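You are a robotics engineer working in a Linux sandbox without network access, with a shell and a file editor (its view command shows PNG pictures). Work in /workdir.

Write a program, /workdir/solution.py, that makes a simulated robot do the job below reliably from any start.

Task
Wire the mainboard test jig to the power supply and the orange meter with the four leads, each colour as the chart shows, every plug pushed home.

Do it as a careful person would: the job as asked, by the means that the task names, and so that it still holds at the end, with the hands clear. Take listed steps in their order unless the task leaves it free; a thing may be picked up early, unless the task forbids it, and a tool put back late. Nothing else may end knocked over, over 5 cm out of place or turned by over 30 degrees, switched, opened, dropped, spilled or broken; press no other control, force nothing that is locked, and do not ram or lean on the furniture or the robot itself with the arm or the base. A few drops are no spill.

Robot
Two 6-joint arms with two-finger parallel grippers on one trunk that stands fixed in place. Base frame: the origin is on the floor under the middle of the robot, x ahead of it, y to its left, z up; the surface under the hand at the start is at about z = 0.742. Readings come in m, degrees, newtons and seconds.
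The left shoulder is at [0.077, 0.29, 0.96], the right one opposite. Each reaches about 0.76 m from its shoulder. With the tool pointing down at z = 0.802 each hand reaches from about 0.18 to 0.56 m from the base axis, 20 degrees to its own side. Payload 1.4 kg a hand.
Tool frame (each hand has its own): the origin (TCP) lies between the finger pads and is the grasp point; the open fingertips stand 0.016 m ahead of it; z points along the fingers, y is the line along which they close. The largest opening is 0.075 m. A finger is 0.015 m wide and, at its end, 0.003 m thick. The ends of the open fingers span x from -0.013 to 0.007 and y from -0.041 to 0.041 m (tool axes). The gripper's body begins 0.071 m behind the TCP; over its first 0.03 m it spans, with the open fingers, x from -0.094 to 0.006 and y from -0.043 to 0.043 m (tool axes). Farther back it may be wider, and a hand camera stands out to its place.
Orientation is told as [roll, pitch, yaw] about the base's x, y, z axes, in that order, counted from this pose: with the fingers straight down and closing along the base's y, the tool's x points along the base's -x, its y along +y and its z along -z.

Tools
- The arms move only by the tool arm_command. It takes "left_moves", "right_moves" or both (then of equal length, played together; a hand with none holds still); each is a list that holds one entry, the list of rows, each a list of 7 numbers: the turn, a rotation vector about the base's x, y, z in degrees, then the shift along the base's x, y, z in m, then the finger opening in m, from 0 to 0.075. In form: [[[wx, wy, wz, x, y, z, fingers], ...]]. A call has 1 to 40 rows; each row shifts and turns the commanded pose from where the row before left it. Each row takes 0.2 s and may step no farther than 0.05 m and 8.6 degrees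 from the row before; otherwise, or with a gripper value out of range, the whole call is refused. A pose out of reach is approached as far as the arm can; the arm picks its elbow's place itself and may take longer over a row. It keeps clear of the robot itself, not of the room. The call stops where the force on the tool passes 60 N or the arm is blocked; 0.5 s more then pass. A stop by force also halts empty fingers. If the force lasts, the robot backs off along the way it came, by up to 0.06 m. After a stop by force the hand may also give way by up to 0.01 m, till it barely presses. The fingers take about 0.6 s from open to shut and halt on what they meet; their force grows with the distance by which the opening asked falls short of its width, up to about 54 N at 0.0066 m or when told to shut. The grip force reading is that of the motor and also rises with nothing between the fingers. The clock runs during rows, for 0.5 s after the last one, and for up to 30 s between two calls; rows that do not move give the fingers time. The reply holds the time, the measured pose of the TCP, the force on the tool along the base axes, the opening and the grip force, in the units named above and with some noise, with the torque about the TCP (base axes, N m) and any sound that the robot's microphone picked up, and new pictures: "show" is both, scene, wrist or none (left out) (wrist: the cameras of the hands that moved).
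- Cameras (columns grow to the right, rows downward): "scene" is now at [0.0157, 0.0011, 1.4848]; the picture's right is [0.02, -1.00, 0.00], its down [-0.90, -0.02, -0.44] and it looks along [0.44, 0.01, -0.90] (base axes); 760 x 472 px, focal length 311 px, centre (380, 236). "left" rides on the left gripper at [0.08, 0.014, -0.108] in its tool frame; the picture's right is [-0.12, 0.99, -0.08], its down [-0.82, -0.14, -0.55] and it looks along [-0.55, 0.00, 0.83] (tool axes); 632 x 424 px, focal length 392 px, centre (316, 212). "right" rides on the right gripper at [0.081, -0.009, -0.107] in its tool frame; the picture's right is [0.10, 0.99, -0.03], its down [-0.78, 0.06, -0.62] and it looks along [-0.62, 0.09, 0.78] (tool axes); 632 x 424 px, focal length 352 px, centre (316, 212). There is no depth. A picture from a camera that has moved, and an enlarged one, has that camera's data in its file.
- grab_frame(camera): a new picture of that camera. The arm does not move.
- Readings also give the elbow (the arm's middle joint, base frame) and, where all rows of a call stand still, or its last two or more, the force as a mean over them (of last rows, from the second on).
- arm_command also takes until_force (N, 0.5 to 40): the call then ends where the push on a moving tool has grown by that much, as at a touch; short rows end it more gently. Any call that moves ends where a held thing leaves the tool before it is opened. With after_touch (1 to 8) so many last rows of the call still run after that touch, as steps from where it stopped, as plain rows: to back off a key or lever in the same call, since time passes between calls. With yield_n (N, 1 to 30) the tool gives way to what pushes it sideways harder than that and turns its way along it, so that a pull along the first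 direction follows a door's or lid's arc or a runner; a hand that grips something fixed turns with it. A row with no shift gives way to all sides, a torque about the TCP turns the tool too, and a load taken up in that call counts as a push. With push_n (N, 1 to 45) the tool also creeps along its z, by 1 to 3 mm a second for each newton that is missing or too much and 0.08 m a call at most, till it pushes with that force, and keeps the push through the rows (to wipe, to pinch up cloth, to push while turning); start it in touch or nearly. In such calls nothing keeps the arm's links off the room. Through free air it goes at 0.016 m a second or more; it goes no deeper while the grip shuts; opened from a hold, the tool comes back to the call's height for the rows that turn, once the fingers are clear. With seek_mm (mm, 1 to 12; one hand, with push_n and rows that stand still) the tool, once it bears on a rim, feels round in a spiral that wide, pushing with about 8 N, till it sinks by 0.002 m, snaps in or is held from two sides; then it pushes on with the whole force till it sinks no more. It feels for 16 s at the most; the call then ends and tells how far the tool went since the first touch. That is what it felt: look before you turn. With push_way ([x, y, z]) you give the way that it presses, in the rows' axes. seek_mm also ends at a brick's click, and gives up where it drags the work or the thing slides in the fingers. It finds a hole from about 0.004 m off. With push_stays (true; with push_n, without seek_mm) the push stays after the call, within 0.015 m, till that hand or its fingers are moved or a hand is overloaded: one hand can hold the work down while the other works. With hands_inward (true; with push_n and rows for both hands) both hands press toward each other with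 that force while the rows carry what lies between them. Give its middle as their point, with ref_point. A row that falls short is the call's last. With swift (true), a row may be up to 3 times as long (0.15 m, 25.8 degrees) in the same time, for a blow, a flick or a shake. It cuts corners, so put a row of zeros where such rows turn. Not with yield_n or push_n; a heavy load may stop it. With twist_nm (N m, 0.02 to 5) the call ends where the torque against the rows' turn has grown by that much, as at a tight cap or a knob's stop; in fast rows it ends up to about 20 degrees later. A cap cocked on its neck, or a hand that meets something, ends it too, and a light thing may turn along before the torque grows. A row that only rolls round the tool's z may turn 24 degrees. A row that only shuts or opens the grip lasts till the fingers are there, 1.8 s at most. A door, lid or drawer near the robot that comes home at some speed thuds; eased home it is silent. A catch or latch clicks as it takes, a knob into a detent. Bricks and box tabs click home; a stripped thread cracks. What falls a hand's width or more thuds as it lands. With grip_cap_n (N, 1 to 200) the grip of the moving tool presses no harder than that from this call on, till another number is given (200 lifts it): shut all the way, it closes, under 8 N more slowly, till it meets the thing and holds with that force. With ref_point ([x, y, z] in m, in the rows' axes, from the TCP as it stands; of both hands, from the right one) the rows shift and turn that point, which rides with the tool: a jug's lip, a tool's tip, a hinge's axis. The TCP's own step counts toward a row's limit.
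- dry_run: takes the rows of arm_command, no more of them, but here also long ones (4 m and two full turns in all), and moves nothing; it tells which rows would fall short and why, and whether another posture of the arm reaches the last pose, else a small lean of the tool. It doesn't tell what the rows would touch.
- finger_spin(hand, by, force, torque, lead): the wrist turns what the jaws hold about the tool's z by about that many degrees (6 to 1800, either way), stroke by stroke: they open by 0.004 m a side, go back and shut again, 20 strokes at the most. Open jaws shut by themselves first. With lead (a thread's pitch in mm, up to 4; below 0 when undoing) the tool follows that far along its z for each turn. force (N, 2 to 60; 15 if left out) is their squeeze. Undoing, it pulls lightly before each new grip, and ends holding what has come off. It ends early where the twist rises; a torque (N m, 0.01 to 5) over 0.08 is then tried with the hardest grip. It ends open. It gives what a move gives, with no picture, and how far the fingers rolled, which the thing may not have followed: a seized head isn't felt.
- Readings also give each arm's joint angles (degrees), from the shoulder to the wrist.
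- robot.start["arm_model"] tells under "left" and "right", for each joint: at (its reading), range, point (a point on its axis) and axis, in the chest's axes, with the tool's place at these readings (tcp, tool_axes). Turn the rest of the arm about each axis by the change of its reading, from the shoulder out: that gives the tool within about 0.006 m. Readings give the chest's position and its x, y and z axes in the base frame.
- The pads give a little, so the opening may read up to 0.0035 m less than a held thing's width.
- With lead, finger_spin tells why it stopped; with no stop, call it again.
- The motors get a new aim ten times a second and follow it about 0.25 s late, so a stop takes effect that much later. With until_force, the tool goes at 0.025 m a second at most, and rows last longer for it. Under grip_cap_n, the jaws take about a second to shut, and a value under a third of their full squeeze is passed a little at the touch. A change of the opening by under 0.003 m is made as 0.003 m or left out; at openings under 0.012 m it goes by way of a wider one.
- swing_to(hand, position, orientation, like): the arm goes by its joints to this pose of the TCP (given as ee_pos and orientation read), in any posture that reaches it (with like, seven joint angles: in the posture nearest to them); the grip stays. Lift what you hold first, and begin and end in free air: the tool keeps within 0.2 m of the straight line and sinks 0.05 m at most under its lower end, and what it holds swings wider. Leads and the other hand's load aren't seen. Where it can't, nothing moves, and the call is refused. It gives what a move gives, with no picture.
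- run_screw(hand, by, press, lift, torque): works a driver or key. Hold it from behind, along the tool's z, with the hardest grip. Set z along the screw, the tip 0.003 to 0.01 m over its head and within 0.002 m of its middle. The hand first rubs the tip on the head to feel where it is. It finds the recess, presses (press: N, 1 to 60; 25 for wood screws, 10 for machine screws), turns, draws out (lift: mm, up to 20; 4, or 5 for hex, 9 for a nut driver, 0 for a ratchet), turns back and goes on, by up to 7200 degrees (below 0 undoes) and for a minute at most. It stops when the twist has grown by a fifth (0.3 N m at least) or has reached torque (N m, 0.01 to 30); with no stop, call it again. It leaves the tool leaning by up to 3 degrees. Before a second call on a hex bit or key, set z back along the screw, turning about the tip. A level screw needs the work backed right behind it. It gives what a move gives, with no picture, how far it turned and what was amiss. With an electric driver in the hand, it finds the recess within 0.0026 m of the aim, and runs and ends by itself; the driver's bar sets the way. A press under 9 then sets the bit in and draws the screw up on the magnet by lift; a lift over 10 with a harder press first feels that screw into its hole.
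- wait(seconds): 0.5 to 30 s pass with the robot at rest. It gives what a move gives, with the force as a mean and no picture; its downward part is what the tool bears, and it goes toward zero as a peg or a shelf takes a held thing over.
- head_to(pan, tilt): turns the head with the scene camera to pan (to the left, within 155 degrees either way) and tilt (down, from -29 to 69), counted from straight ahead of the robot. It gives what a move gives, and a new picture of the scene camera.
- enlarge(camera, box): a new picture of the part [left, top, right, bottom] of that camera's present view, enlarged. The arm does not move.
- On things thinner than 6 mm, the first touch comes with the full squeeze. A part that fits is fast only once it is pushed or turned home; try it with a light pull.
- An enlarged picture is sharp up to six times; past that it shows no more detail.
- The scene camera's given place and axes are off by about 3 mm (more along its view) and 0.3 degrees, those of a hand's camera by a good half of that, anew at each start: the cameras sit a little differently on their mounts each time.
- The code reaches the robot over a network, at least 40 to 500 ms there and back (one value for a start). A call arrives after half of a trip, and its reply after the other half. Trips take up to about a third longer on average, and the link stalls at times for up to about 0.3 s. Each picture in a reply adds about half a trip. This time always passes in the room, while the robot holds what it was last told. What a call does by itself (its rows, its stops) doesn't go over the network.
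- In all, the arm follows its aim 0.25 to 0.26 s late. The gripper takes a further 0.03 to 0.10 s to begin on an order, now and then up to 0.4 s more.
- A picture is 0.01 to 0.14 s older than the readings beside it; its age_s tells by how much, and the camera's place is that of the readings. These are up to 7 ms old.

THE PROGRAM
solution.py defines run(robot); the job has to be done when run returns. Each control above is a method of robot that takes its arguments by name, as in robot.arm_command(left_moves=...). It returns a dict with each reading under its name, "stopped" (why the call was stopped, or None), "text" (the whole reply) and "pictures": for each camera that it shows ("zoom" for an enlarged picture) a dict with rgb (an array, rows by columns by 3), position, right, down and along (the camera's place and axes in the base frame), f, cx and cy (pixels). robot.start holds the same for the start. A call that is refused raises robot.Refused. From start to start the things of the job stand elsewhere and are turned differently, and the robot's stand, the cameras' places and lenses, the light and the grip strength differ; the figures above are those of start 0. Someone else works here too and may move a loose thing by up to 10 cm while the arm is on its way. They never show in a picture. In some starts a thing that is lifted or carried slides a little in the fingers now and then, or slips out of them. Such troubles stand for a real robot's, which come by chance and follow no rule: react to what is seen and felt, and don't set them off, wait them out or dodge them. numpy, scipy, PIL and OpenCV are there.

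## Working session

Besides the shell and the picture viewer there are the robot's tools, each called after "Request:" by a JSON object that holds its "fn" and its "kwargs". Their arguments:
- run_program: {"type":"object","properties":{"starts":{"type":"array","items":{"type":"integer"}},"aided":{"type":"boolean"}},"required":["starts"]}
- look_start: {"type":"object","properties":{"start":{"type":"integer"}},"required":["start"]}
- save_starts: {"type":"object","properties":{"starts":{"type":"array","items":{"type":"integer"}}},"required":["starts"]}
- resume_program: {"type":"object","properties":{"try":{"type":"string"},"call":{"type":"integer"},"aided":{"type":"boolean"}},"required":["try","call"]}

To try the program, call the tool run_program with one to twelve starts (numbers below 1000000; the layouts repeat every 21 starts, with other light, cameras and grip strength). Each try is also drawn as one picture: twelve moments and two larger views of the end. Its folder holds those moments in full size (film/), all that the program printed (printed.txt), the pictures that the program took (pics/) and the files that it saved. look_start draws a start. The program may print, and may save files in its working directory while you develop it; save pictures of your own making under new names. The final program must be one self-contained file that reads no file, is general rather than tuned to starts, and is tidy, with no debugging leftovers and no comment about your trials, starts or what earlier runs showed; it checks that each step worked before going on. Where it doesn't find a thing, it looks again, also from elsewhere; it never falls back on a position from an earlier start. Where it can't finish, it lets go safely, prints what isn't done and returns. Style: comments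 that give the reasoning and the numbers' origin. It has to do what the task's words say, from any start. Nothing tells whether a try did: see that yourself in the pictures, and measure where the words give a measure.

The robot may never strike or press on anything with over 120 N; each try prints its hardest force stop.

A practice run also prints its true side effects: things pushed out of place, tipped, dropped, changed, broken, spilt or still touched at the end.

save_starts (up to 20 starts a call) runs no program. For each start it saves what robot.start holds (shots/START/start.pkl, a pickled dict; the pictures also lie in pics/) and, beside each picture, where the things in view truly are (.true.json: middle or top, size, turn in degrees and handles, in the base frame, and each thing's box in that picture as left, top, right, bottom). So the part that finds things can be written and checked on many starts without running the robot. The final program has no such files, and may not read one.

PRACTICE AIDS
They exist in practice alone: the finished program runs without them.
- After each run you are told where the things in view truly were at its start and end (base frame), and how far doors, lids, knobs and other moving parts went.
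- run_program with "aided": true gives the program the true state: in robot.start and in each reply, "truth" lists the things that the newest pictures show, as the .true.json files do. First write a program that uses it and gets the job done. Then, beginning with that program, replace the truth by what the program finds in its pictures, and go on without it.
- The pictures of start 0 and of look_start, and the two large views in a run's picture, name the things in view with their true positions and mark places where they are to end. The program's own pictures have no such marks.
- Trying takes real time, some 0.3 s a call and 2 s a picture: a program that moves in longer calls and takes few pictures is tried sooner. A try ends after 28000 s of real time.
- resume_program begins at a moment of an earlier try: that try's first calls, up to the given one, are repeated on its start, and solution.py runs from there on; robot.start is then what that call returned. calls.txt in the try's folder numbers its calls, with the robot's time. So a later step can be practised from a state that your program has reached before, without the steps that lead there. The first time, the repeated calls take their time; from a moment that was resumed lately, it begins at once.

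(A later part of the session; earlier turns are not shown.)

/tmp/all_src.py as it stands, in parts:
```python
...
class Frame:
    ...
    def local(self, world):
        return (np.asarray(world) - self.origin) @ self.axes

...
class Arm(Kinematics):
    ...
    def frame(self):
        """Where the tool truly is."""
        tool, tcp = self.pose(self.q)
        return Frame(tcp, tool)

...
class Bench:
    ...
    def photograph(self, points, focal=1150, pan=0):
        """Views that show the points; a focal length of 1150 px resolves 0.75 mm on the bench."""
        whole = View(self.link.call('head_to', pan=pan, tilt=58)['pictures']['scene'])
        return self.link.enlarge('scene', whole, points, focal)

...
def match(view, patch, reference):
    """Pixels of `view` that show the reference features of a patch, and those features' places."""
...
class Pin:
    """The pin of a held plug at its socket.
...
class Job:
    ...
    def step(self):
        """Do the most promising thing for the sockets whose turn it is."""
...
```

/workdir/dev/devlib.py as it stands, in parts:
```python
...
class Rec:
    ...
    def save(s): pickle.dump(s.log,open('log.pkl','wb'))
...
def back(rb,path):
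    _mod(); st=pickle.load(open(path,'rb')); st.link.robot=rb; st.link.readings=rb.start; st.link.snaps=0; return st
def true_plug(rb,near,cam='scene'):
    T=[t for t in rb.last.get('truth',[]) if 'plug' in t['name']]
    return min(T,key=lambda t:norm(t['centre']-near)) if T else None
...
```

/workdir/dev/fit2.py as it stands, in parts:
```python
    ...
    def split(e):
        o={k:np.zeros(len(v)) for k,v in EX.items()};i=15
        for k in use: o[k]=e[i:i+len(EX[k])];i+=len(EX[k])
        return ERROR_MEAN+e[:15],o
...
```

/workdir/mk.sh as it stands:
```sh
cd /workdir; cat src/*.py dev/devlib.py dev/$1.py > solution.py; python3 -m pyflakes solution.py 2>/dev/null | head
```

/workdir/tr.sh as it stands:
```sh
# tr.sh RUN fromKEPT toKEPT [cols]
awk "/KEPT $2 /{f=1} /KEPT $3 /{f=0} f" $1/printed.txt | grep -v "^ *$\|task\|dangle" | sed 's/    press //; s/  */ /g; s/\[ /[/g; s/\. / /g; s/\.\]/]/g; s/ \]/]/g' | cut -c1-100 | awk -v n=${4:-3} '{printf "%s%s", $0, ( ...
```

```bash
cd /workdir && python3 ins.py runs/048_start29
```

```text
== runs/048_start29
 <s0@100> jig TEST yellow [-0.11 -0.13] ('right', 0.7, ([-0.64,  0.  ,  0.77]))
   g10.8 r0.89[-0.6 0.4 -0.2]      |t -6 -4 -3 |s(-0) 0.6 0.8 0.8 0.8 0.6 0.6 0.9 2.1 2.0 1.7 2.0 2.5 |p(-2.7,3.5) 11 14 17 |uF8/4 15
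 <s1@159> jig 19 V red [-0.22 -0.09] ('left', 1.2, ([-0.77,  0.  ,  0.64]))
   g10.8 r0.58[13.2 5.8 8.7] r0.44[-0.2 0.5 0.2] r0.38[-17.9 -4.4 -5.5] r0.81[0.3 1. 0.2]      |t -4 -2 0 0 0 |s(1) 0.4 0.4 0.6 1.4 2.8 4.3 |p(0.8,-1.6) 9 12 13 15 |uF2/5 14
 <s2@220> jig REF blue [-0.01 -0.23] ('right', 0.5, ([0.87, 0.  , 0.48]))
   g10.8 r0.86[-0.1 0.7 0.6]      |t -4 -2 -1 -1 |s(1) -1.1 -0.7 -0.3 -0.4 2.6 |p(-1.8,-3.4) 8 12 15 |uF2/4 14
 <s3@273> jig GND black [-0.22 -0.16] None
  stage left 3.59 0.09573615149788557 [-0.2261 -0.1946 -0.1585 -0.1385] 122 123
   g1.6 <s4@311> jig GND black [-0.13 -0.15] None
  stage left 2.3 0.06169650934004713 [-0.1353 -0.0803 -0.1394 -0.0949] 80 83
   g1.6 <s5@349> jig GND black [-0.15 -0.14] ('left', 0.7, ([0.87, 0.  , 0.48]))
   g10.8 r0.5[ -7.  -0.3 -10.8] r0.43[-0.3 -1.6 -0.3] r0.38[ -3.1 -21.2  2.4] r0.52[ 6. 12.1 6. ] r0.49[-0.4 -0.9 -0.1]      |t -4 -2 -2 -2 |s(0) -1.5 -1.3 -1.0 -0.7 -0.0 0.5 2.3 |p(0.8,-1.4) 5 7 9 11 13 16 |uF-2/8 12
 <s6@409> turning supply 14.0
 <s7@422> supply + red [-0.39 -0.05] None
  stage left 3.84 0 [-0.3918 -0.054  -0.1021 -0.1301] 76 107
   g10.8 <s8@460> supply + red [-0.1  -0.13] ('right', 0.2, ([-0.64,  0.  ,  0.77]))
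   g10.5 r0.49[-0.  5.4 18.6] r0.36[-0.2 0.3 0.6] r0.87[ 1.2 -0.3 0.6]      |t -4 -2 -0 1 1 |s(1) 1.5 1.4 1.2 1.1 1.0 1.2 1.6 2.5 2.5 5.5 |p(0.0,0.9) 10 12 15 16 |uF-1/4 17
 <s9@516> supply - black [-0.24 -0.05] None
supply -: no way was found to lay the black plug ready.
 <s10@524> supply - black [-0.24 -0.05] None
supply -: no way was found to lay the black plug ready.
 <s11@532> supply - black [-0.24 -0.05] None
supply -: no way was found to lay the black plug ready.
 <s12@540> supply - black [-0.24 -0.05] None
supply -: no way was found to lay the black plug ready.
 <s13@548> supply - black [-0.24 -0.05] None
supply -: no way was found to lay the black plug ready.
 <s14@556> meter COM blue [ 0.3  -0.14] None
  stage right 4.57 0.04548016889624032 [ 0.3021 -0.144   0.3171 -0.0937] -24 -12
   g2.4 <s15@595> meter COM blue [ 0.32 -0.09] ('right', 0.7, ([-0.64,  0.  ,  0.77]))
   g10.8 r0.7[-12.5 14.2  4.2] r0.65[-1. -1.9 -0.8]      |t -1 -1 -0 1 3 4 4 |s(2) 4.1 4.4 4.5 4.6 4.6 4.9 4.9 4.8 4.7 4.6 4.2 4.3 |t -8 -6 -5 |s(3) -1.5 -1.5 -1.7 -1.9 -1.5 -1.8 -2.2 -1.6 -1.4 -1.4 -1.7 -0.6 |t -14 -6 -2 -1 2 3 3 |s(-2) 4.3 4.3 4.0 4.2 4.5 4.3 4.4 4.5 4.5 4.3 4.2 4.4 |t -10 -6 -4 -2 1 2 |s(3) 3.6 
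meter COM: the pin did not find the hole.
 <s16@742> meter COM blue [ 0.36 -0.15] None
  stage right 1.94 0 [ 0.3581 -0.1497  0.3673 -0.1888] 275 -95
   g10.8 <s17@781> meter COM blue [ 0.37 -0.19] None
  stage right 2.51 0 [ 0.3685 -0.1871  0.315  -0.2087] 253 -99
   g10.8 <s18@820> meter V yellow [ 0.34 -0.06] ('right', 0.7, ([-0.64,  0.  ,  0.77]))
   g10.5 r0.87[-1.2 -1.4 -0.7]      |t -2 -2 0 3 3 4 4 |s(-0) 4.5 4.5 4.6 4.8 4.8 4.6 4.7 5.2 5.0 4.8 5.4 5.1 |t -8 -6 -4 2 2 2 2 |s(2) 3.3 3.8 3.7 3.7 3.9 3.7 3.8 3.9 4.1 4.2 4.5 4.5 |t -13 -6 -2 -2 -0 1 |s(-1) 3.7 3.9 3.9 4.2 4.3 4.1 4.1 4.0 3.8 3.6 3.8 3.7 |t -12 -7 |s(7) -0.0 -1.6 -2.2 -1.9
meter V: the pin did not find the hole.
 <s19@967> meter COM blue [ 0.32 -0.21] ('right', 0.4, ([0.87, 0.  , 0.48]))
   g10.5 r0.65[-10.4 16.9  0.5] r0.53[ 0.6 -1.1 0.2]      |t -4 -4 -3 |s(1) -3.9 -3.0 -2.5 |p(0.8,-7.9) -2 -1 0 2 3 4 9 16 19 |uF18/13 13
 <s20@1017> meter V yellow [ 0.34 -0.13] None
  stage right 2.62 0.06780503298515698 [ 0.2812 -0.1194  0.2085 -0.1921] 160 159
   g0.3meter V: the fingers stayed 0.3 mm apart and did not get the yellow lead.
 <s21@1043> meter V yellow [ 0.34 -0.13] None
  stage right 2.59 0.058483324470181536 [ 0.2856 -0.1216  0.2311 -0.1428] 165 128
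   g1.1 <s22@1082> meter V yellow [ 0.28 -0.18] None
  stage right 0.56 0 [ 0.281  -0.1827  0.3366 -0.2047] 231 -109
   g10.8 <s23@1121> meter V yellow [ 0.33 -0.21] ('right', 0.7, ([0.87, 0.  , 0.48]))
   g10.8 r0.55[ 1.1 -1.9 -1.4]      |t -4 -3 -2 -2 |s(2) -1.7 -1.5 -1.2 -0.8 -0.7 -0.0 |p(1.4,-5.2) -0 0 1 3 4 5 10 14 13 16 18 20
  [1167] heard None stopped stopped in row 3 (right hand): the arm was blocked; the commanded pose is now the measured one
meter V: the right arm was stopped: stopped in row 3 (right hand): the arm was blocked; the commanded pose is now the measured one.
 <s24@1192> Not done: supply - has no plug; meter V has no plug.
```

```bash
cd /workdir && W=200 python3 ins.py runs/048_start21 runs/048_start28
```

```text
== runs/048_start21
 <s0@98> jig 19 V red [ 0.11 -0.04] None
  stage right 2.45 0.050158880476904644 [ 0.1089 -0.0371  0.1847 -0.0728] -67 -66
   g2.0 <s1@136> jig 19 V red [ 0.19 -0.09] ('left', 0.8, ([-0.64,  0.  ,  0.77]))
   g10.7 r0.91[-0.4 1.2 0.2]      |t -6 -4 -2 -0 2 3 |s(-1) 3.0 2.8 2.9 2.9 5.1 5.6 5.9 6.8 |p(0.4,-0.6) 10 10 11 11 12 12 13 14 17 20 21 22 24 |uF42/34 18
 <s2@203> jig TEST yellow [ 0.33 -0.07] None
  stage right 0.48 0 [ 0.3325 -0.0655  0.368  -0.0699] 271 -72
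   g10.7 <s3@240> jig TEST yellow [ 0.37 -0.07] ('right', 0.5, ([0.87, 0.  , 0.48]))
   g10.7 r0.83[-0.1 0.8 0.4]      |t -3 -2 -2 -1 |s(0) -1.4 -1.2 -0.9 -1.1 -0.4 0.6 1.5 |p(-0.7,-1.9) 3 6 8 11 13 14 |uF1/7 13
 <s4@297> jig REF blue [-0.1 -0.2] ('right', 0.6, ([0.87, 0.  , 0.48]))
   g10.7 r0.82[-0.2 0.6 0.2]      |t -4 -2 -2 -2 |s(1) -1.6 -1.4 -1.4 -1.3 -0.2 1.6 3.4 |p(-0.8,-2.1) 6 10 12 14 |uF4/6 13
 <s5@352> jig GND black [-0.23 -0.18] ('left', 0.7, ([0.87, 0.  , 0.48]))
   g10.7 r0.83[ 0.4 1.1 -0.2]      |t -4 -2 0 1 2 2 |s(-0) 1.8 2.2 2.1 2.2 3.3 4.7 |p(0.1,-3.0) 8 11 13 15 17 |uF4/6 16
 <s6@409> supply - black [-0.29 -0.11] None
  stage left 2.03 0 [-0.2907 -0.113  -0.1308 -0.1738] 79 157
   g10.7 <s7@447> supply - black [-0.13 -0.2 ] None
  stage left 1.98 0.041900255075497515 [-0.1359 -0.2011 -0.0919 -0.1947] -135 -113
   g1.7 <s8@484> supply - black [-0.09 -0.2 ] ('right', 2.0, ([0.98, 0.  , 0.19]))
   g10.7 r0.83[ 0.7 -0.5 -0.2]      |t -3 -1 1 3 3 4 4 |s(0) 4.6 4.7 4.6 5.4 8.0 10.2 |p(0.9,-3.4) 17 21 |uF3/4 20
 <s9@532> supply + red [-0.34 -0.19] None
  stage left 0.92 0 [-0.3381 -0.1864 -0.2616 -0.1788] 104 95
   g10.7 <s10@570> supply + red [-0.26 -0.18] ('right', 3.2, ([-0.87,  0.  ,  0.5 ]))
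   g10.7 r0.54[ 3.5 -17.9 -21. ] r0.52[ 4.2 -0.6 19. ] r0.52[ 2.2 -2.3 0.9]      |t -3 -1 1 2 2 3 |s(-0) 3.4 3.2 3.2 3.2 4.2 6.3 7.3 6.7 |p(-0.4,0.0) 14 19 24 26 30 33 35 36 38 41 44 48 53 58 62 65 70 72 75 |s(-1) 77.5 |p(-1.2,-0.6) 81 |s(-2) 84.2 |p(-1.4,-0.7) 87 88 89 91 93 94 
 <s11@664> meter COM blue [ 0.31 -0.1 ] ('right', 0.4, ([0.87, 0.  , 0.48]))
   g10.7 r0.71[0.1 1. 0.9]      |t -4 -2 -1 -1 |s(-0) -0.5 -0.2 -0.4 -0.1 0.3 2.3 4.0 |p(-0.0,-2.1) 7 10 12 14 |uF4/6 13
 <s12@713> meter V yellow [ 0.22 -0.2 ] ('right', 0.7, ([0.87, 0.  , 0.48]))
   g10.7 r0.86[-0.5 1.1 -0.1]      |t -4 -2 0 0 1 |s(-0) 0.6 1.1 1.0 1.0 1.6 2.9 4.2 |p(1.1,-1.6) 6 9 11 13 15 18 |uF5/7 16
 <s13@766> All eight plugs are home.
== runs/048_start28
 <s0@96> jig GND black [-0.29 -0.18] None
  stage left 0.31 0 [-0.2855 -0.1763 -0.3361 -0.1465] 29 50
   g10.9 <s1@134> jig GND black [-0.34 -0.14] ('left', 0.6, ([0.87, 0.  , 0.48]))
   g10.9 r0.9[ 0.5 1.9 -0.4]      |t -4 -3 -2 -1 |s(-0) -0.7 -0.4 -0.2 0.2 1.9 3.6 4.7 |p(0.2,-1.7) 10 12 14 15 17 18 |uF14/6 16
 <s2@191> jig REF blue [-0.02 -0.15] ('right', 0.7, ([-0.64,  0.  ,  0.77]))
   g11.2 r0.91[-1.1 2.3 -0.8]      |t -6 -4 -2 -1 |s(-0) -0.8 -0.8 -0.8 -0.7 -0.7 -0.6 1.1 2.4 2.8 |p(-0.4,1.9) 8 10 11 12 13 14 16 17 18 |uF15/11 14
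 <s3@253> jig TEST yellow [ 0.29 -0.07] ('right', 0.5, ([0.87, 0.  , 0.48]))
   g11.2 r0.84[ 0.1 -0.1 0.1]      |t -3 -1 0 2 2 2 |s(-1) 2.3 2.5 2.7 2.4 3.5 4.6 6.5 |p(1.0,-1.5) 8 10 13 15 17 20 |uF11/7 17
 <s4@312> jig 19 V red [-0.29 -0.11] None
  stage left 1.09 0 [-0.2941 -0.1066 -0.3377 -0.1685] 85 77
   g10.9 <s5@350> jig 19 V red [-0.34 -0.17] ('left', 0.5, ([0.87, 0.  , 0.48]))
   g11.2 r0.84[-0.  1.7 -0.6]      |t -4 -2 -1 -0 -0 |s(1) -0.3 0.3 0.6 0.7 1.5 2.3 3.8 |p(0.2,-1.7) 7 10 12 13 15 16 18 19 21 24 |uF26/13 15
 <s6@412> supply - black [-0.26 -0.17] ('right', 0.2, ([-0.64,  0.  ,  0.77]))
   g11.2 r0.83[ 1.6 -3.6 -0.6]      |t -3 -1 1 2 3 3 |s(-0) 3.2 3.4 3.3 3.1 3.0 3.3 5.2 6.7 7.2 |p(-0.4,0.1) 12 14 16 18 |uF3/5 18
 <s7@465> supply + red [-0.36 -0.11] None
  stage left 1.36 0 [-0.3558 -0.1123 -0.3392 -0.1617] 102 64
   g11.2 <s8@503> supply + red [-0.34 -0.16] ('right', 0.2, ([-0.64,  0.  ,  0.77]))
   g11.2 r0.9[ 0.6 -1.5 -0.9]      |t -4 -1 1 2 4 4 4 |s(1) 5.2 4.9 4.5 4.9 4.9 5.7 7.3 |p(-0.7,-1.9) 10 13 14 15 17 19 |uF4/6 20
 <s9@557> meter V yellow [ 0.28 -0.11] ('right', 0.4, ([0.87, 0.  , 0.48]))
   g10.9 r0.79[ 0.4 -0.1 0.8]      |t -3 -1 0 2 2 2 |s(-0) 2.2 2.2 3.2 3.2 3.9 5.7 7.1 |p(1.3,-2.1) 9 12 14 16 17 19 22 |uF15/9 18
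 <s10@612> meter COM blue [ 0.33 -0.17] ('right', 0.6, ([0.87, 0.  , 0.48]))
   g11.2 r0.63[-4.9 22.8 -6.9] r0.58[0.1 0.3 0.2]      |t -3 -2 0 2 2 3 |s(-0) 2.6 3.0 3.2 3.3 3.6 5.4 6.7 |p(0.2,-2.4) 9 12 14 16 17 19 21 |uF11/8 18
 <s11@667> All eight plugs are home.
```

```bash
cd /workdir && bash tr.sh runs/048_start29 s15 s16 3 | head -32; bash tr.sh runs/048_start29 s19 s20 3; bash tr.sh runs/048_start29 s23 s24 3
```

```text
KEPT s15 at call 595 t 0 cpu 107 || meter COM blue [0.32 -0.09] ('right', 0.7, array([-0.64, 0 , 0.77])) ||  touch -4 [0.5 -0.2 -2.9] [-3.5, -2.2, 5.6]
 grip 0.0108 [2.4 0.2 -2.4] [-2.2, -0.9, 3.4] ||  ring plain 0.7 [-11.8 16 0] [-12.5 14.2 4.2] ||  ring plain 0.65 [-1.2 -2.2 0] [-1 -1.9 -0.8]
[-4 0 -10] 0 0 [-0.8 2 -10.3] [2 -7 -0] || [-2 0 -10] 0 0 [-0.7 1.5 -10.3] [0 -3 0] || [0 0 -10] 0 0 [-0.1 0.9 -10.3] [-1 2 -1]
[2 0 -10] 0 0 [1.1 1 -10] [-1 -1 1] || [4 0 -10] 0 0 [3.2 1.1 -10] [-1 1 0] || [6 0 -10] 0 0 [3.6 1.3 -9.4] [-2 1 -1]
[8 0 -10] 0 0 [3.9 2 -8.5] [-4 2 -2] || [3.9 0 -10] 2.5 0 [4.1 2 -8.6] [-3 -2 -2] || [3.9 -1 -8] 2.5 0 [4.4 2.2 -8] [-6 2 -2]
[3.9 -2.1 -6] 2.5 0 [4.5 2.4 -7.4] [-5 5 -4] || [3.9 -3.3 -4] 2.5 0 [4.6 2.6 -6.9] [-7 6 -5] || [3.9 -4.6 -2] 2.5 0 [4.6 2.4 -6.5] [-7 7 -7]
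[3.9 -5.8 0] 2.5 0 [4.9 2 -5.3] [-8 7 -7] || [3.9 -6.7 2] 2.5 0 [4.9 1.3 -3.7] [-7 8 -6] || [3.9 -7.4 4] 2.5 0 [4.8 -2.6 0.5] [-5 5 -3]
[3.9 -6.1 6] 2.5 0 [4.7 -3.1 1.9] [-7 -2 -4] || [3.9 -4.5 8] 2.5 0 [4.6 -2.9 2.7] [-8 -5 -8] || [3.9 -3.1 10] 2.5 0 [4.2 -2.6 3.1] [-8 -4 -7]
[3.9 -1.8 12] 2.5 0 [4.3 -2.3 4] [-9 -4 -8] || [-15 -2.3 4] 0 0 [-8.5 -1.4 2.4] [2 -6 0] || [-4 2.2 -10] 0 0 [-6.3 1.6 -10.3] [-1 3 1]
[-2 2.2 -10] 0 0 [-5.2 1.3 -9.9] [-1 0 -0] || [-5.2 2.2 -10] 2.5 0 [-1.5 3.3 -13.7] [0 5 -0] || [-5.2 1.6 -8] 2.5 0 [-1.5 2.5 -11.2] [-1 4 -1]
[-5.2 1.5 -6] 2.5 0 [-1.7 3.1 -9.3] [-0 -1 -0] || [-5.2 1 -4] 2.5 0 [-1.9 2.7 -7.1] [-0 5 -0] || [-5.2 0.8 -2] 2.5 0 [-1.5 2.8 -5] [0 -2 0]
[-5.2 0.5 0] 2.5 0 [-1.8 2.3 -3.4] [-1 4 -1] || [-5.2 0.4 2] 2.5 0 [-2.2 2 -1.2] [-1 5 -1] || [-5.2 0.5 4] 2.5 0 [-1.6 2.9 0.7] [-1 4 -2]
[-5.2 0.2 6] 2.5 0 [-1.4 2.9 2.9] [-0 5 -1] || [-5.2 -0.2 8] 2.5 0 [-1.4 1 4.8] [-1 5 -1] || [-5.2 0.5 10] 2.5 0 [-1.7 1.8 6.7] [-2 -0 0]
[-5.2 0.6 12] 2.5 0 [-0.6 2.6 8.5] [0 -2 0] || [-15 2.6 8.5] 0 0 [-13.8 2.2 8.6] [1 -2 1] || [-4 -2.2 -10] 0 0 [-5.9 -1.8 -9.8] [-1 -1 0]
[-2 -2.2 -10] 0 0 [-1.9 -1.5 -10.1] [-0 5 -1] || [0 -2.2 -10] 0 0 [-0.7 -2.1 -10.4] [-1 1 0] || [2 -2.2 -10] 0 0 [1.5 -2.1 -10.5] [-1 1 0]
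[4 -2.2 -10] 0 0 [2.8 -1.5 -9.4] [-1 5 -1] || [6 -2.2 -10] 0 0 [3.2 -1.4 -9.1] [-1 1 -1] || [3.2 -2.2 -10] 2.5 0 [4.3 -1.6 -10.3] [-3 6 0]
[3.2 -2.5 -8] 2.5 0 [4.3 -1 -9] [-3 6 -2] || [3.2 -3.1 -6] 2.5 0 [4 -0.8 -8.4] [-5 6 -3] || [3.2 -3.8 -4] 2.5 0 [4.2 -0.7 -8] [-7 6 -4]
[3.2 -4.6 -2] 2.5 0 [4.5 -0.5 -7.2] [-6 6 -7] || [3.2 -5.5 0] 2.5 0 [4.3 -1.4 -5.1] [-7 -2 -5] || [3.2 -5.9 2] 2.5 0 [4.4 -2 -3.3] [-6 2 -6]
[3.2 -6 4] 2.5 0 [4.5 -2 -1.8] [-9 4 -6] || [3.2 -6.1 6] 2.5 0 [4.5 -2.3 -0.2] [-8 5 -7] || [3.2 -6 8] 2.5 0 [4.3 -3.2 2.8] [-6 2 -5]
[3.2 -5.5 10] 2.5 0 [4.2 -3 3.2] [-7 -1 -6] || [3.2 -5.1 12] 2.5 0 [4.4 -3.2 5.3] [-7 1 -6] || [-15 -3.2 5.3] 0 0 [-10.4 -1.3 5] [1 -2 0]
[-4 4.4 -10] 0 0 [-6.1 2.9 -10.2] [-1 3 -0] || [-2 4.4 -10] 0 0 [-4.5 3 -10.3] [-2 -1 0] || [0 4.4 -10] 0 0 [-1.5 3.2 -10.1] [-1 3 0]
[2 4.4 -10] 0 0 [1 3.2 -10.4] [-0 1 -0] || [4 4.4 -10] 0 0 [1.5 2.9 -10] [-2 0 -0] || [1.5 4.4 -10] 2.5 0 [3.6 3.4 -10.9] [-2 4 -0]
[1.5 4.9 -8] 2.5 0 [3.2 4.3 -8.5] [-2 -4 -1] || [1.5 4.9 -6] 2.5 0 [3.3 4.7 -8] [-4 -5 -2] || [1.5 4.8 -4] 2.5 0 [3.7 4.7 -7.4] [-4 4 -5]
[1.5 4.6 -2] 2.5 0 [3.2 4.9 -6.6] [-4 -0 -5] || [1.5 4.4 0] 2.5 0 [3.6 5.1 -5.3] [-5 1 -5] || [1.5 4 2] 2.5 0 [3.5 4.1 -2.4] [-4 4 -3]
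[1.5 4.2 4] 2.5 0 [3.6 5 1.1] [-3 3 -2] || [1.5 3.9 6] 2.5 0 [3.4 4.8 3.7] [-3 4 -3] || [1.5 3.7 8] 2.5 0 [3.5 4.7 4.5] [-4 6 -3]
[1.5 3.5 10] 2.5 0 [3.6 4.6 6.2] [-5 6 -3] || [1.5 3.4 12] 2.5 0 [3.4 4.5 8.3] [-3 5 -3] || [-15 4.5 8.3] 0 0 [-13.8 3.2 8.5] [2 1 1]
[-4 -4.4 -10] 0 0 [-4.7 -3.5 -10.5] [-0 -0 1] || [-2 -4.4 -10] 0 0 [-2.5 -3.3 -10.1] [-2 5 -1] || [0 -4.4 -10] 0 0 [0.8 -1.9 -10.7] [0 -2 -0]
[2 -4.4 -10] 0 0 [1.3 -2.2 -9.9] [-0 -2 0] || [4 -4.4 -10] 0 0 [3.4 -2.3 -10.1] [-1 7 -0] || [6 -4.4 -10] 0 0 [3 -1.7 -8.5] [-4 -2 -1]
[3 -4.4 -10] 2.5 0 [3.6 -2.1 -9.4] [-2 -4 -0] || [3 -5.5 -8] 2.5 0 [3.9 -1.7 -8.4] [-3 7 -2] || [3 -6.9 -6] 2.5 0 [4.3 -1.5 -7.7] [-4 9 -3]
[3 -8.3 -4] 2.5 0 [4.2 -1.6 -7.1] [-5 6 -4] || [3 -9.7 -2] 2.5 0 [4.6 -2.7 -6] [-6 7 -5] || [3 -10.6 0] 2.5 0 [4.2 -3.7 -4.1] [-6 7 -5]
[3 -11 2] 2.5 0 [4.2 -5.1 -1.9] [-7 0 -3] || [3 -10.6 4] 2.5 0 [4.1 -5 -1.3] [-7 -4 -6] || [3 -10.3 6] 2.5 0 [4.2 -4.6 -0.5] [-8 -4 -6]
[3 -10.2 8] 2.5 0 [4.1 -5.2 1.6] [-6 -2 -6] || [3 -9.8 10] 2.5 0 [4.3 -5.5 3.5] [-7 0 -6] || [3 -9.3 12] 2.5 0 [4.3 -5.4 4.5] [-8 0 -6]
KEPT s19 at call 967 t 0 cpu 131 || meter COM blue [0.32 -0.21] ('right', 0.4, array([0.87, 0 , 0.48])) ||  touch -4 [-0.2 0.2 -3.9] [-3.6, -1.7, 1.4]
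 grip 0.0105 [-0.3 -0.6 -4.8] [-2.2, -1.9, 0.8] ||  ring plain 0.65 [-9.5 17.4 0] [-10.4 16.9 0.5] ||  ring plain 0.53 [1.1 -0.9 0] [0.6 -1.1 0.2]
[-4 0 -10] 0 0 [-4.5 -0.4 -9.8] [-0 0 -1] || [-2 0 -10] 0 0 [-4 0.5 -9.4] [-4 0 -4] || [0 0 -10] 0 0 [-3.3 0.5 -8.1] [-4 0 -3]
[-3.3 0 -10] 2.5 0 [-3.9 0.6 -8.4] [-0 -0 2] || [-3.3 -0.3 -8] 2.5 0 [-3 0.6 -8.3] [-5 -0 -5] || [-3.3 -0.6 -6] 2.5 0 [-2.5 0.8 -7.9] [-9 -0 -11]
 rolls -8.0 6.0 || [-2.5 0.8 -7.9] 5 0 [-1.6 1 -8.4] [-11 -1 -5] || [-1.6 0.8 -7.9] 6.2 0 [-0.8 1.2 -8] [-14 -1 -8]
[-0.8 0.8 -7.9] 7.6 0 [0.1 1.2 -8.1] [-14 -0 -7] || [0.1 0.8 -7.9] 9.3 0 [1.9 1.5 -8.6] [-20 -1 -9] || [1.9 0.8 -7.9] 10.7 0 [3 1.6 -8.3] [-20 -1 -8]
[3 0.8 -7.9] 12.7 0 [4.1 1.4 -8.3] [-23 0 -9] || [4.1 0.8 -7.9] 15.6 0 [9.4 1.8 -11.4] [-24 -0 -8] || [9.4 0.8 -7.9] 14.6 0 [16.3 3.6 -11] [-18 -1 1]
 [1004] heard snap stopped None || [16.3 0.8 -7.9] 13.1 0 [19.2 3.3 -7.7] [-18 -0 -3] || [13.7 3.3 -4.6] 1.5 0 [12.7 2.5 -2.4] [-8 -1 -5]

KEPT s23 at call 1121 t 0 cpu 150 || meter V yellow [0.33 -0.21] ('right', 0.7, array([0.87, 0 , 0.48])) ||  touch -4 [-0.6 -0.3 -4] [-0.3, 0.0, 1.3]
 grip 0.0108 [0.3 -1.2 -4.6] [2.7, 2.3, 2.6] ||  ring red 0.55 [-0.7 -3.9 0] [1.1 -1.9 -1.4] || [-4 0 -10] 0 0 [-4.5 0.5 -10.9] [-2 0 -2]
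[-2 0 -10] 0 0 [-2.6 0.7 -10.3] [-2 1 -2] || [0 0 -10] 0 0 [-2 1.3 -9.4] [-5 2 -6] || [2 0 -10] 0 0 [-1.6 1.5 -8.6] [-7 3 -6]
[-1.6 0 -10] 2.5 0 [-1.7 1.5 -9] [-5 -0 -1] || [-1.6 -0.7 -8] 2.5 0 [-1.5 1.3 -9] [-4 2 -4] || [-1.6 -1.4 -6] 2.5 0 [-1.2 1.2 -8.9] [-8 3 -8]
[-1.6 -2 -4] 2.5 0 [-0.8 1.5 -8] [-11 4 -11] || [-1.6 -2.7 -2] 2.5 0 [-0.7 1.3 -6.9] [-12 2 -12] || [-1.6 -3.4 0] 2.5 0 [-0 1.4 -5.2] [-13 2 -12]
 rolls -8.0 6.0 || [-0 1.4 -5.2] 5 0 [-0.2 1.6 -5.4] [-11 -1 -4] || [-0.2 1.4 -5.2] 6.2 0 [0.3 1.7 -5.3] [-11 0 -6]
[0.3 1.4 -5.2] 7.8 0 [1.2 1.7 -5.7] [-12 -1 -3] || [1.2 1.4 -5.2] 9.6 0 [2.8 2.3 -6.1] [-17 -0 -5] || [2.8 1.4 -5.2] 11.2 0 [4.1 3.1 -6] [-21 -0 -7]
[4.1 1.4 -5.2] 13.2 0 [5.1 3.3 -6.4] [-21 0 -7] || [5.1 1.4 -5.2] 16.3 0 [10.5 5.3 -9.1] [-25 -1 -7] || [10.5 1.4 -5.2] 15.3 0 [13.5 5.9 -7.8] [-26 0 -9]
[13.5 1.4 -5.2] 14.8 0 [13.2 5.6 -5.2] [-25 0 -9] || [13.2 1.4 -5.2] 18.5 0 [16.1 5.8 -4.9] [-25 -0 -5] || [16.1 1.4 -5.2] 20.6 0 [17.8 6.1 -3.2] [-29 -0 -3]
[17.8 1.4 -5.2] 24.2 0 [19.6 5.5 -2] [-29 -1 2] ||  [1167] heard None stopped stopped in row 3 (right hand): the arm was blocked; the commanded pose is || meter V: the right arm was stopped: stopped in row 3 (right hand): the arm was blocked; the commande
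 touch 2 [0.5 -0.3 2.2] [-4.9, -3.7, 1.1] || 
```

```bash
cd /workdir && cat surv.py; python3 surv.py runs/048_start29 7,8,11,17,21,26 0.5 2
```

```text
exec(open('/workdir/dev/off.py').read())
# usage: surv.py RUN steps(comma) [scale] [cols]
R=sys.argv[1]; steps=[int(x) for x in sys.argv[2].split(',')]; s=float(sys.argv[3]) if len(sys.argv)>3 else 0.5
G=surveys(R); n=len(glob.glob(R+'/s*.pkl')); first=min(int(os.path.basename(f)[1:-4]) for f in glob.glob(R+'/s*.pkl')); G=G[-n:]
ims=[]
for k in steps:
    b=load_job(R+'/s%d.pkl'%k).bench; P=b.ground(); im=rectify([loadview(f) for f in G[k-first]],P)
    for p in b.plugs:
        cv2.circle(im,tuple(P.pixel(p.middle+0.04*heading(p.azimuth)).astype(int)),5,(0,255,0) if p.score else (255,0,255),-1)
    cv2.putText(im,'s%d'%k,(10,100),0,1.5,(255,0,255),3); ims.append(im[50:])
show(ims,int(sys.argv[4]) if len(sys.argv)>4 else 2,s=s)Traceback (most recent call last):
  File "/workdir/surv.py", line 7, in <module>
    b=load_job(R+'/s%d.pkl'%k).bench; P=b.ground(); im=rectify([loadview(f) for f in G[k-first]],P)
      ~~~~~~~~^^^^^^^^^^^^^^^^
  File "<string>", line 68, in load_job
FileNotFoundError: [Errno 2] No such file or directory: 'runs/048_start29/s26.pkl'
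```

```bash
cd /workdir && python3 surv.py runs/048_start29 6,9,15,16,20,24 0.6 2
```

```text
(no output)
```

View /workdir/view/a.png

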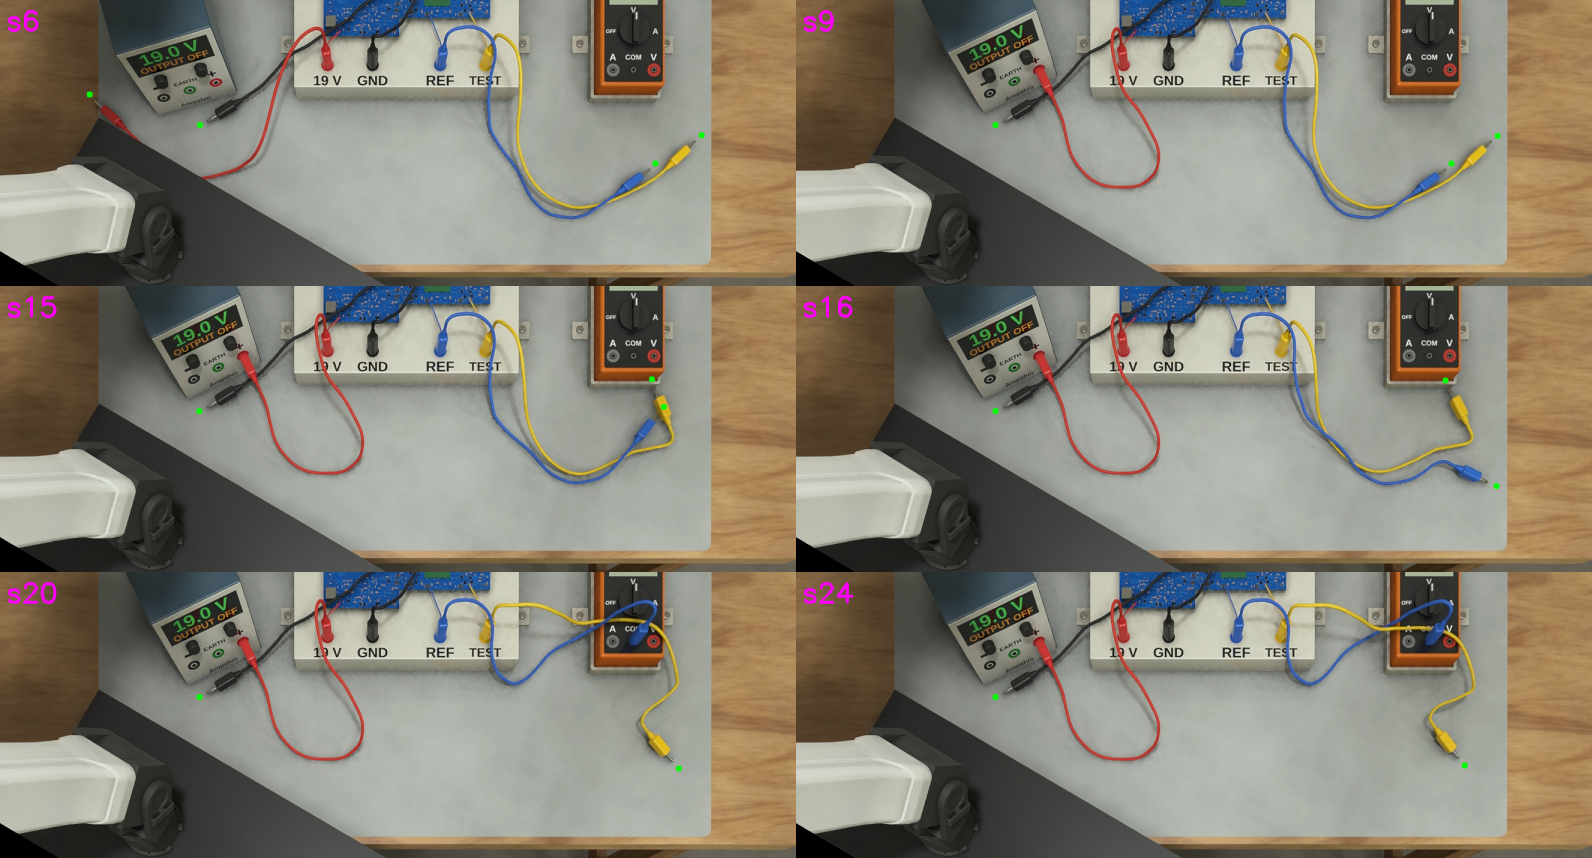

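```bash
cd /workdir && cat > sw.py <<'E'
import sys,re
import numpy as np
for R in sys.argv[1:]:
    print('==',R); cur=[]; name=''
    for l in open(R+'/printed.txt'):
        if re.match('(jig|meter|supply).*\(',l): name=l.split('[')[0]+l[l.index('('):].replace('array','')[:27]
        if l.startswith('    press'):
            v=[float(x) for x in re.findall(r'-?\d+\.?\d*',l)]
            if v[3]==2.5: cur.append(v); continue
            if cur:
                print(name,'|',' '.join('%.1f/%.1f'%(c[5]-cur[0][0],c[2]-c[7]) for c in cur),'F',cur[-1][8:11],'->%.1f'%(v[5]-cur[0][0]) if v[3]==5 else '', 'F%d'%-v[8] if v[3]==5 else ''); cur=[]
E
python3 sw.py runs/048_start21 runs/048_start28 runs/048_start29 2>/dev/null | cut -c1-220; cat dev/d10.py
```

```text
== runs/048_start21
jig 19 V red ('left', 0.8, ([-0.64,  0.  | 0.1/-0.8 -0.1/0.8 0.0/0.7 0.0/0.6 2.2/-0.1 2.7/1.3 3.0/2.9 3.9/4.6 F [-1.0, -3.0, -5.0] ->6.7 F6
jig TEST yellow ('right', 0.5, ([0.87, 0.   | 0.0/-0.6 0.2/0.6 0.5/0.9 0.3/1.0 1.0/1.1 2.0/2.3 2.9/3.9 F [-2.0, -0.0, -0.0] ->4.7 F-1
jig REF blue ('right', 0.6, ([0.87, 0.   | 0.0/-1.1 0.2/0.2 0.2/1.1 0.3/0.7 1.4/0.9 3.2/2.3 5.0/4.1 F [-3.0, -1.0, -3.0] ->8.1 F-1
jig GND black ('left', 0.7, ([0.87, 0.  , | 0.0/-0.9 0.4/0.1 0.3/0.8 0.4/0.6 1.5/1.4 2.9/3.0 F [-1.0, -0.0, -1.0] ->5.7 F-3
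supply - black ('right', 2.0, ([0.98, 0.   | 0.6/-0.9 0.7/0.3 0.6/0.0 1.4/0.6 4.0/1.9 6.2/3.4 F [-2.0, 2.0, -3.0] ->13.2 F2
supply + red ('right', 3.2, ([-0.87,  0. | 0.7/-0.7 0.5/0.6 0.5/0.8 0.5/0.5 1.5/0.7 3.6/1.3 4.6/2.8 4.0/4.0 F [-9.0, 0.0, -15.0] ->11.0 F1
supply + red ('right', 3.2, ([-0.87,  0. | 2.1/-0.2 F [-1.0, -4.0, 0.0]  
supply + red ('right', 3.2, ([-0.87,  0. | 3.5/-0.5 F [1.0, -4.0, 3.0]  
meter COM blue ('right', 0.4, ([0.87, 0.   | 0.3/-1.1 0.6/0.9 0.4/1.8 0.7/2.3 1.1/1.3 3.1/2.2 4.8/4.1 F [-2.0, 1.0, -2.0] ->7.5 F1
meter V yellow ('right', 0.7, ([0.87, 0.   | -0.1/-0.4 0.4/1.2 0.3/1.9 0.3/0.7 0.9/0.5 2.2/2.2 3.5/3.6 F [0.0, 0.0, -2.0] ->5.5 F1
== runs/048_start28
jig GND black ('left', 0.6, ([0.87, 0.  , | 0.2/-2.2 0.5/-0.5 0.7/0.0 1.1/-0.1 2.8/0.2 4.5/1.9 5.6/3.7 F [-5.0, 1.0, -7.0] ->10.4 F4
jig REF blue ('right', 0.7, ([-0.64,  0. | 0.3/-0.9 0.3/0.4 0.3/1.4 0.4/2.4 0.4/2.2 0.5/1.5 2.2/1.1 3.5/2.4 3.9/4.1 F [-2.0, -6.0, -1.0] ->9.2 F4
jig TEST yellow ('right', 0.5, ([0.87, 0.   | 0.0/-1.2 0.2/0.5 0.4/0.8 0.1/0.8 1.2/1.3 2.3/2.0 4.2/3.5 F [-3.0, -1.0, -4.0] ->5.6 F1
jig 19 V red ('left', 0.5, ([0.87, 0.  , | -0.1/-1.8 0.5/0.0 0.8/0.5 0.9/0.4 1.7/1.1 2.5/2.0 4.0/3.7 F [-3.0, 1.0, -4.0] ->7.4 F5
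supply - black ('right', 0.2, ([-0.64,  0. | 0.5/-1.7 0.7/0.1 0.6/1.6 0.4/2.8 0.3/3.7 0.6/2.5 2.5/2.9 4.0/4.2 4.5/5.9 F [-7.0, 3.0, -5.0] ->9.3 F-1
supply + red ('right', 0.2, ([-0.64,  0. | 0.7/-1.8 0.4/-0.4 0.0/0.4 0.4/-0.2 0.4/1.1 1.2/2.4 2.8/3.9 F [-4.0, 2.0, -2.0] ->5.6 F-1
meter V yellow ('right', 0.4, ([0.87, 0.   | -0.1/-1.3 -0.1/0.7 0.9/1.8 0.9/2.6 1.6/0.8 3.4/2.3 4.8/4.1 F [-4.0, 0.0, -5.0] ->6.9 F3
meter COM blue ('right', 0.6, ([0.87, 0.   | -0.1/-1.3 0.3/0.7 0.5/2.1 0.6/0.9 0.9/1.3 2.7/2.7 4.0/4.4 F [-4.0, -0.0, -5.0] ->6.3 F1
== runs/048_start29
jig TEST yellow ('right', 0.7, ([-0.64,  0. | 3.5/1.7 3.7/2.3 3.7/3.0 3.7/2.1 3.5/2.7 3.5/2.6 3.8/1.9 5.0/2.0 4.9/3.9 4.6/5.6 4.9/7.3 5.4/8.5 F [-6.0, -9.0, -8.0] ->13.9 F3
jig 19 V red ('left', 1.2, ([-0.77,  0.  | 0.0/-1.4 0.0/-1.0 0.2/-1.1 1.0/-0.4 2.4/0.4 3.9/1.6 F [-2.0, -1.0, -2.0] ->8.9 F-2
jig REF blue ('right', 0.5, ([0.87, 0.   | 0.1/-2.8 0.5/-1.1 0.9/0.8 0.8/0.5 3.8/1.4 F [-2.0, -1.0, -2.0] ->9.5 F-3
jig GND black ('left', 0.7, ([0.87, 0.  , | 0.1/-0.9 0.3/0.7 0.6/1.2 0.9/0.6 1.6/0.6 2.1/1.9 3.9/3.4 F [-1.0, -0.0, 0.0] ->6.2 F-4
supply + red ('right', 0.2, ([-0.64,  0. | 0.7/0.5 0.6/1.3 0.4/2.6 0.3/4.0 0.2/5.3 0.4/5.1 0.8/5.1 1.7/3.4 1.7/5.0 4.7/7.1 F [-10.0, 3.0, -3.0] ->9.0 F-5
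meter COM blue ('right', 0.7, ([-0.64,  0. | 0.2/-1.4 0.5/0.0 0.6/1.4 0.7/2.9 0.7/4.5 1.0/5.3 1.0/5.7 0.9/3.5 0.8/4.1 0.7/5.3 0.3/6.9 0.4/8.0 F [-9.0, -4.0, -8.0]  
meter COM blue ('right', 0.7, ([-0.64,  0. | 3.7/3.7 3.7/3.2 3.5/3.3 3.3/3.1 3.7/3.0 3.4/3.4 3.0/3.2 3.6/3.3 3.8/3.1 3.8/3.2 3.5/3.3 4.6/3.5 F [0.0, -2.0, 0.0]  
meter COM blue ('right', 0.7, ([-0.64,  0. | 1.1/0.3 1.1/1.0 0.8/2.4 1.0/4.0 1.3/5.2 1.1/5.1 1.2/5.3 1.3/5.8 1.3/6.2 1.1/5.2 1.0/6.8 1.2/6.7 F [-7.0, 1.0, -6.0]  
meter COM blue ('right', 0.7, ([-0.64,  0. | 2.1/0.9 1.7/0.5 1.8/2.0 2.2/3.4 1.7/4.6 2.1/5.3 2.0/4.4 2.1/2.9 1.9/2.3 2.0/3.5 2.1/3.8 1.9/3.7 F [-3.0, 5.0, -3.0]  
meter COM blue ('right', 0.7, ([-0.64,  0. | 0.6/-0.6 0.9/0.4 1.3/1.7 1.2/3.1 1.6/4.0 1.2/4.1 1.2/3.9 1.1/5.3 1.2/6.5 1.1/6.4 1.3/6.5 1.3/7.5 F [-8.0, 0.0, -6.0]  
meter V yellow ('right', 0.7, ([-0.64,  0. | 0.5/-0.9 0.5/-0.2 0.6/1.2 0.8/2.8 0.8/4.3 0.6/5.5 0.7/6.6 1.2/5.6 1.0/6.9 0.8/8.1 1.4/5.4 1.1/6.8 F [-9.0, 5.0, -9.0]  
meter V yellow ('right', 0.7, ([-0.64,  0. | 0.9/0.1 1.4/2.1 1.3/3.3 1.3/3.0 1.5/3.9 1.3/5.5 1.4/1.9 1.5/2.6 1.7/3.0 1.8/4.3 2.1/5.3 2.1/6.8 F [-5.0, -2.0, -5.0]  
meter V yellow ('right', 0.7, ([-0.64,  0. | 2.6/1.0 2.8/1.7 2.8/3.4 3.1/4.3 3.2/4.6 3.0/3.3 3.0/4.2 2.9/4.5 2.7/2.9 2.5/3.7 2.7/5.0 2.6/6.4 F [-6.0, -6.0, -5.0]  
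meter V yellow ('right', 0.7, ([-0.64,  0. | 6.6/2.0 5.0/2.1 4.4/2.0 4.7/2.7 7.1/2.3 6.6/2.7 6.7/2.9 5.2/2.3 4.7/2.5 5.0/1.6 6.0/2.0 4.5/1.6 F [-1.0, 1.0, -0.0]  
meter V yellow ('right', 0.7, ([-0.64,  0. | 0.2/-1.4 0.3/0.1 0.5/1.6 0.5/3.1 0.2/3.6 0.5/3.9 0.5/4.1 0.5/5.0 0.5/3.9 0.4/5.1 0.3/6.7 0.3/4.9 F [-8.0, -3.0, -6.0]  
meter COM blue ('right', 0.4, ([0.87, 0.   | -0.6/-1.6 0.3/0.3 0.8/1.9 F [-9.0, -0.0, -11.0] ->1.7 F11
meter V yellow ('right', 0.7, ([0.87, 0.   | -0.1/-1.0 0.1/1.0 0.4/2.9 0.8/4.0 0.9/4.9 1.6/5.2 F [-13.0, 2.0, -12.0] ->1.4 F11
RESUME=('/workdir/runs/042_start5/m.pkl',420)
TW=20; RATIO=1.0
def run(robot):
    rb=Rec(robot)
    try:
        job=back(rb,RESUME[0]); rb.base=RESUME[1]
        b=job.bench; S0=[]; pin=job.pin; pin.snaps=0
        def truth(tag):
            r=rb.grab_frame(camera=pin.arm.side); t=true_plug(rb,pin.arm.frame().origin); s=[x for x in r['truth'] if 'supply' in x['name']][0]
            F=Frame.level(s['centre'],s['yaw']*DEG)
            if not S0: S0.append(F)
            ax=pin.arm.frame().axes@(pin.hole.axes[:,0]@pin.tool)
            print('TRUE',tag,'plug',(F.local(t['centre'])*1e3).round(1),'yaw',round(t['yaw']-s['yaw'],1),'tilt',t.get('tilt'),'slide',(S0[0].local(s['centre'])*1e3).round(1),s['yaw'],s.get('tilt'),'hand az %.1f el %.1f'%(azimuth_of(ax)/DEG,ax[2]/DEG),'snap',pin.snapped())
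        truth('mouth'); print(pin.arm.side, pin.hole.axes.round(2), pin.twists(40)[:14])
        p0=pin.press
        def press(*a,**k):
            r=p0(*a,**k); truth(''); return r
        pin.press=press
        print(pin.push(40))
        pin.surface-=35; pin.draw_back(); pin.let_go(); truth('end')
    except Exception:
        import traceback; print(traceback.format_exc()[-900:])
    finally:
        rb.save(); print(' '*3000)
```

```bash
cd /workdir && cat > dev/d11.py <<'E'
RESUME=('/workdir/runs/048_start29/s15.pkl',595)
def run(robot):
    rb=Rec(robot)
    try:
        job=back(rb,RESUME[0]); rb.base=RESUME[1]
        b=job.bench; p0=Pin.press; n=[0]
        def press(pin,*a,**k):
            r=p0(pin,*a,**k); n[0]+=1
            if n[0]%3==1:
                g=rb.grab_frame(camera=pin.arm.side); t=true_plug(rb,pin.arm.frame().origin); s=[x for x in g['truth'] if 'meter' in x['name']]
                if n[0]==1: print(s); print(t); print(pin.hole.origin,pin.hole.axes, b.sockets['meter COM'].panel.origin)
                print('TRUE',(pin.hole.local(t['centre'])*1e3).round(1),'yaw',t['yaw'],'tilt',t.get('tilt'),[(x['centre'],x.get('tilt')) for x in s])
            if n[0] in (7,14):
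                b.photograph([pin.hole.origin],1860,-15)
            if n[0]>21: raise KeyError
            return r
        Pin.press=press
        job.step()
    except Exception:
        import traceback; print(traceback.format_exc()[-300:])
    finally:
        rb.save(); print(' '*3000)
E
bash mk.sh d11
```

```text
(no output)
```

Request:
{"fn": "resume_program", "kwargs": {"try": "048_start29", "call": 595, "aided": true}}

```text
start 29: the program ran to its end; ended at 1272 s after 59 calls; force stops 0; side effects: rig blue lead b is still touched; picture: runs/049_start29/film.png
truly, at the start (base frame, m): red patch lead middle [0.313, 0.124, 0.753]; red banana plug middle [0.256, 0.336, 0.755], turned -15.0 degrees; red banana plug middle [0.402, -0.081, 0.755], turned 48.0 degrees; yellow patch lead middle [0.401, 0.034, 0.753]; yellow banana plug middle [0.263, 0.219, 0.755], turned 26.0 degrees; yellow banana plug middle [0.486, -0.172, 0.755], turned 5.0 degrees; black patch lead middle [0.319, 0.127, 0.753]; black banana plug middle [0.197, 0.297, 0.755], turned -5.0 degrees; black banana plug middle [0.521, 0.022, 0.755], turned 78.0 degrees; blue patch lead middle [0.355, -0.118, 0.751]; blue banana plug middle [0.236, 0.081, 0.755], turned 37.0 degrees; blue banana plug middle [0.515, -0.247, 0.755], turned 92.0 degrees; small power supply middle [0.314, 0.451, 0.812], turned -43.0 degrees
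truly, at the end (base frame, m): red patch lead middle [0.305, 0.235, 0.794]; red banana plug middle [0.387, 0.269, 0.786], turned 134.0 degrees; red banana plug middle [0.322, 0.352, 0.782], turned -33.0 degrees; yellow patch lead middle [0.467, -0.049, 0.783]; yellow banana plug middle [0.49, 0.094, 0.786], turned 72.0 degrees; yellow banana plug middle [0.563, -0.138, 0.755], turned -31.0 degrees; black patch lead middle [0.43, 0.261, 0.798]; black banana plug middle [0.417, 0.219, 0.786], turned -100.0 degrees; black banana plug middle [0.273, 0.367, 0.755], turned -122.0 degrees; blue patch lead middle [0.484, 0.012, 0.82]; blue banana plug middle [0.46, 0.144, 0.785], turned 128.0 degrees; blue banana plug middle [0.573, -0.086, 0.804], turned -4.0 degrees; orange meter middle [0.623, -0.047, 0.767], turned -60.0 degrees
```

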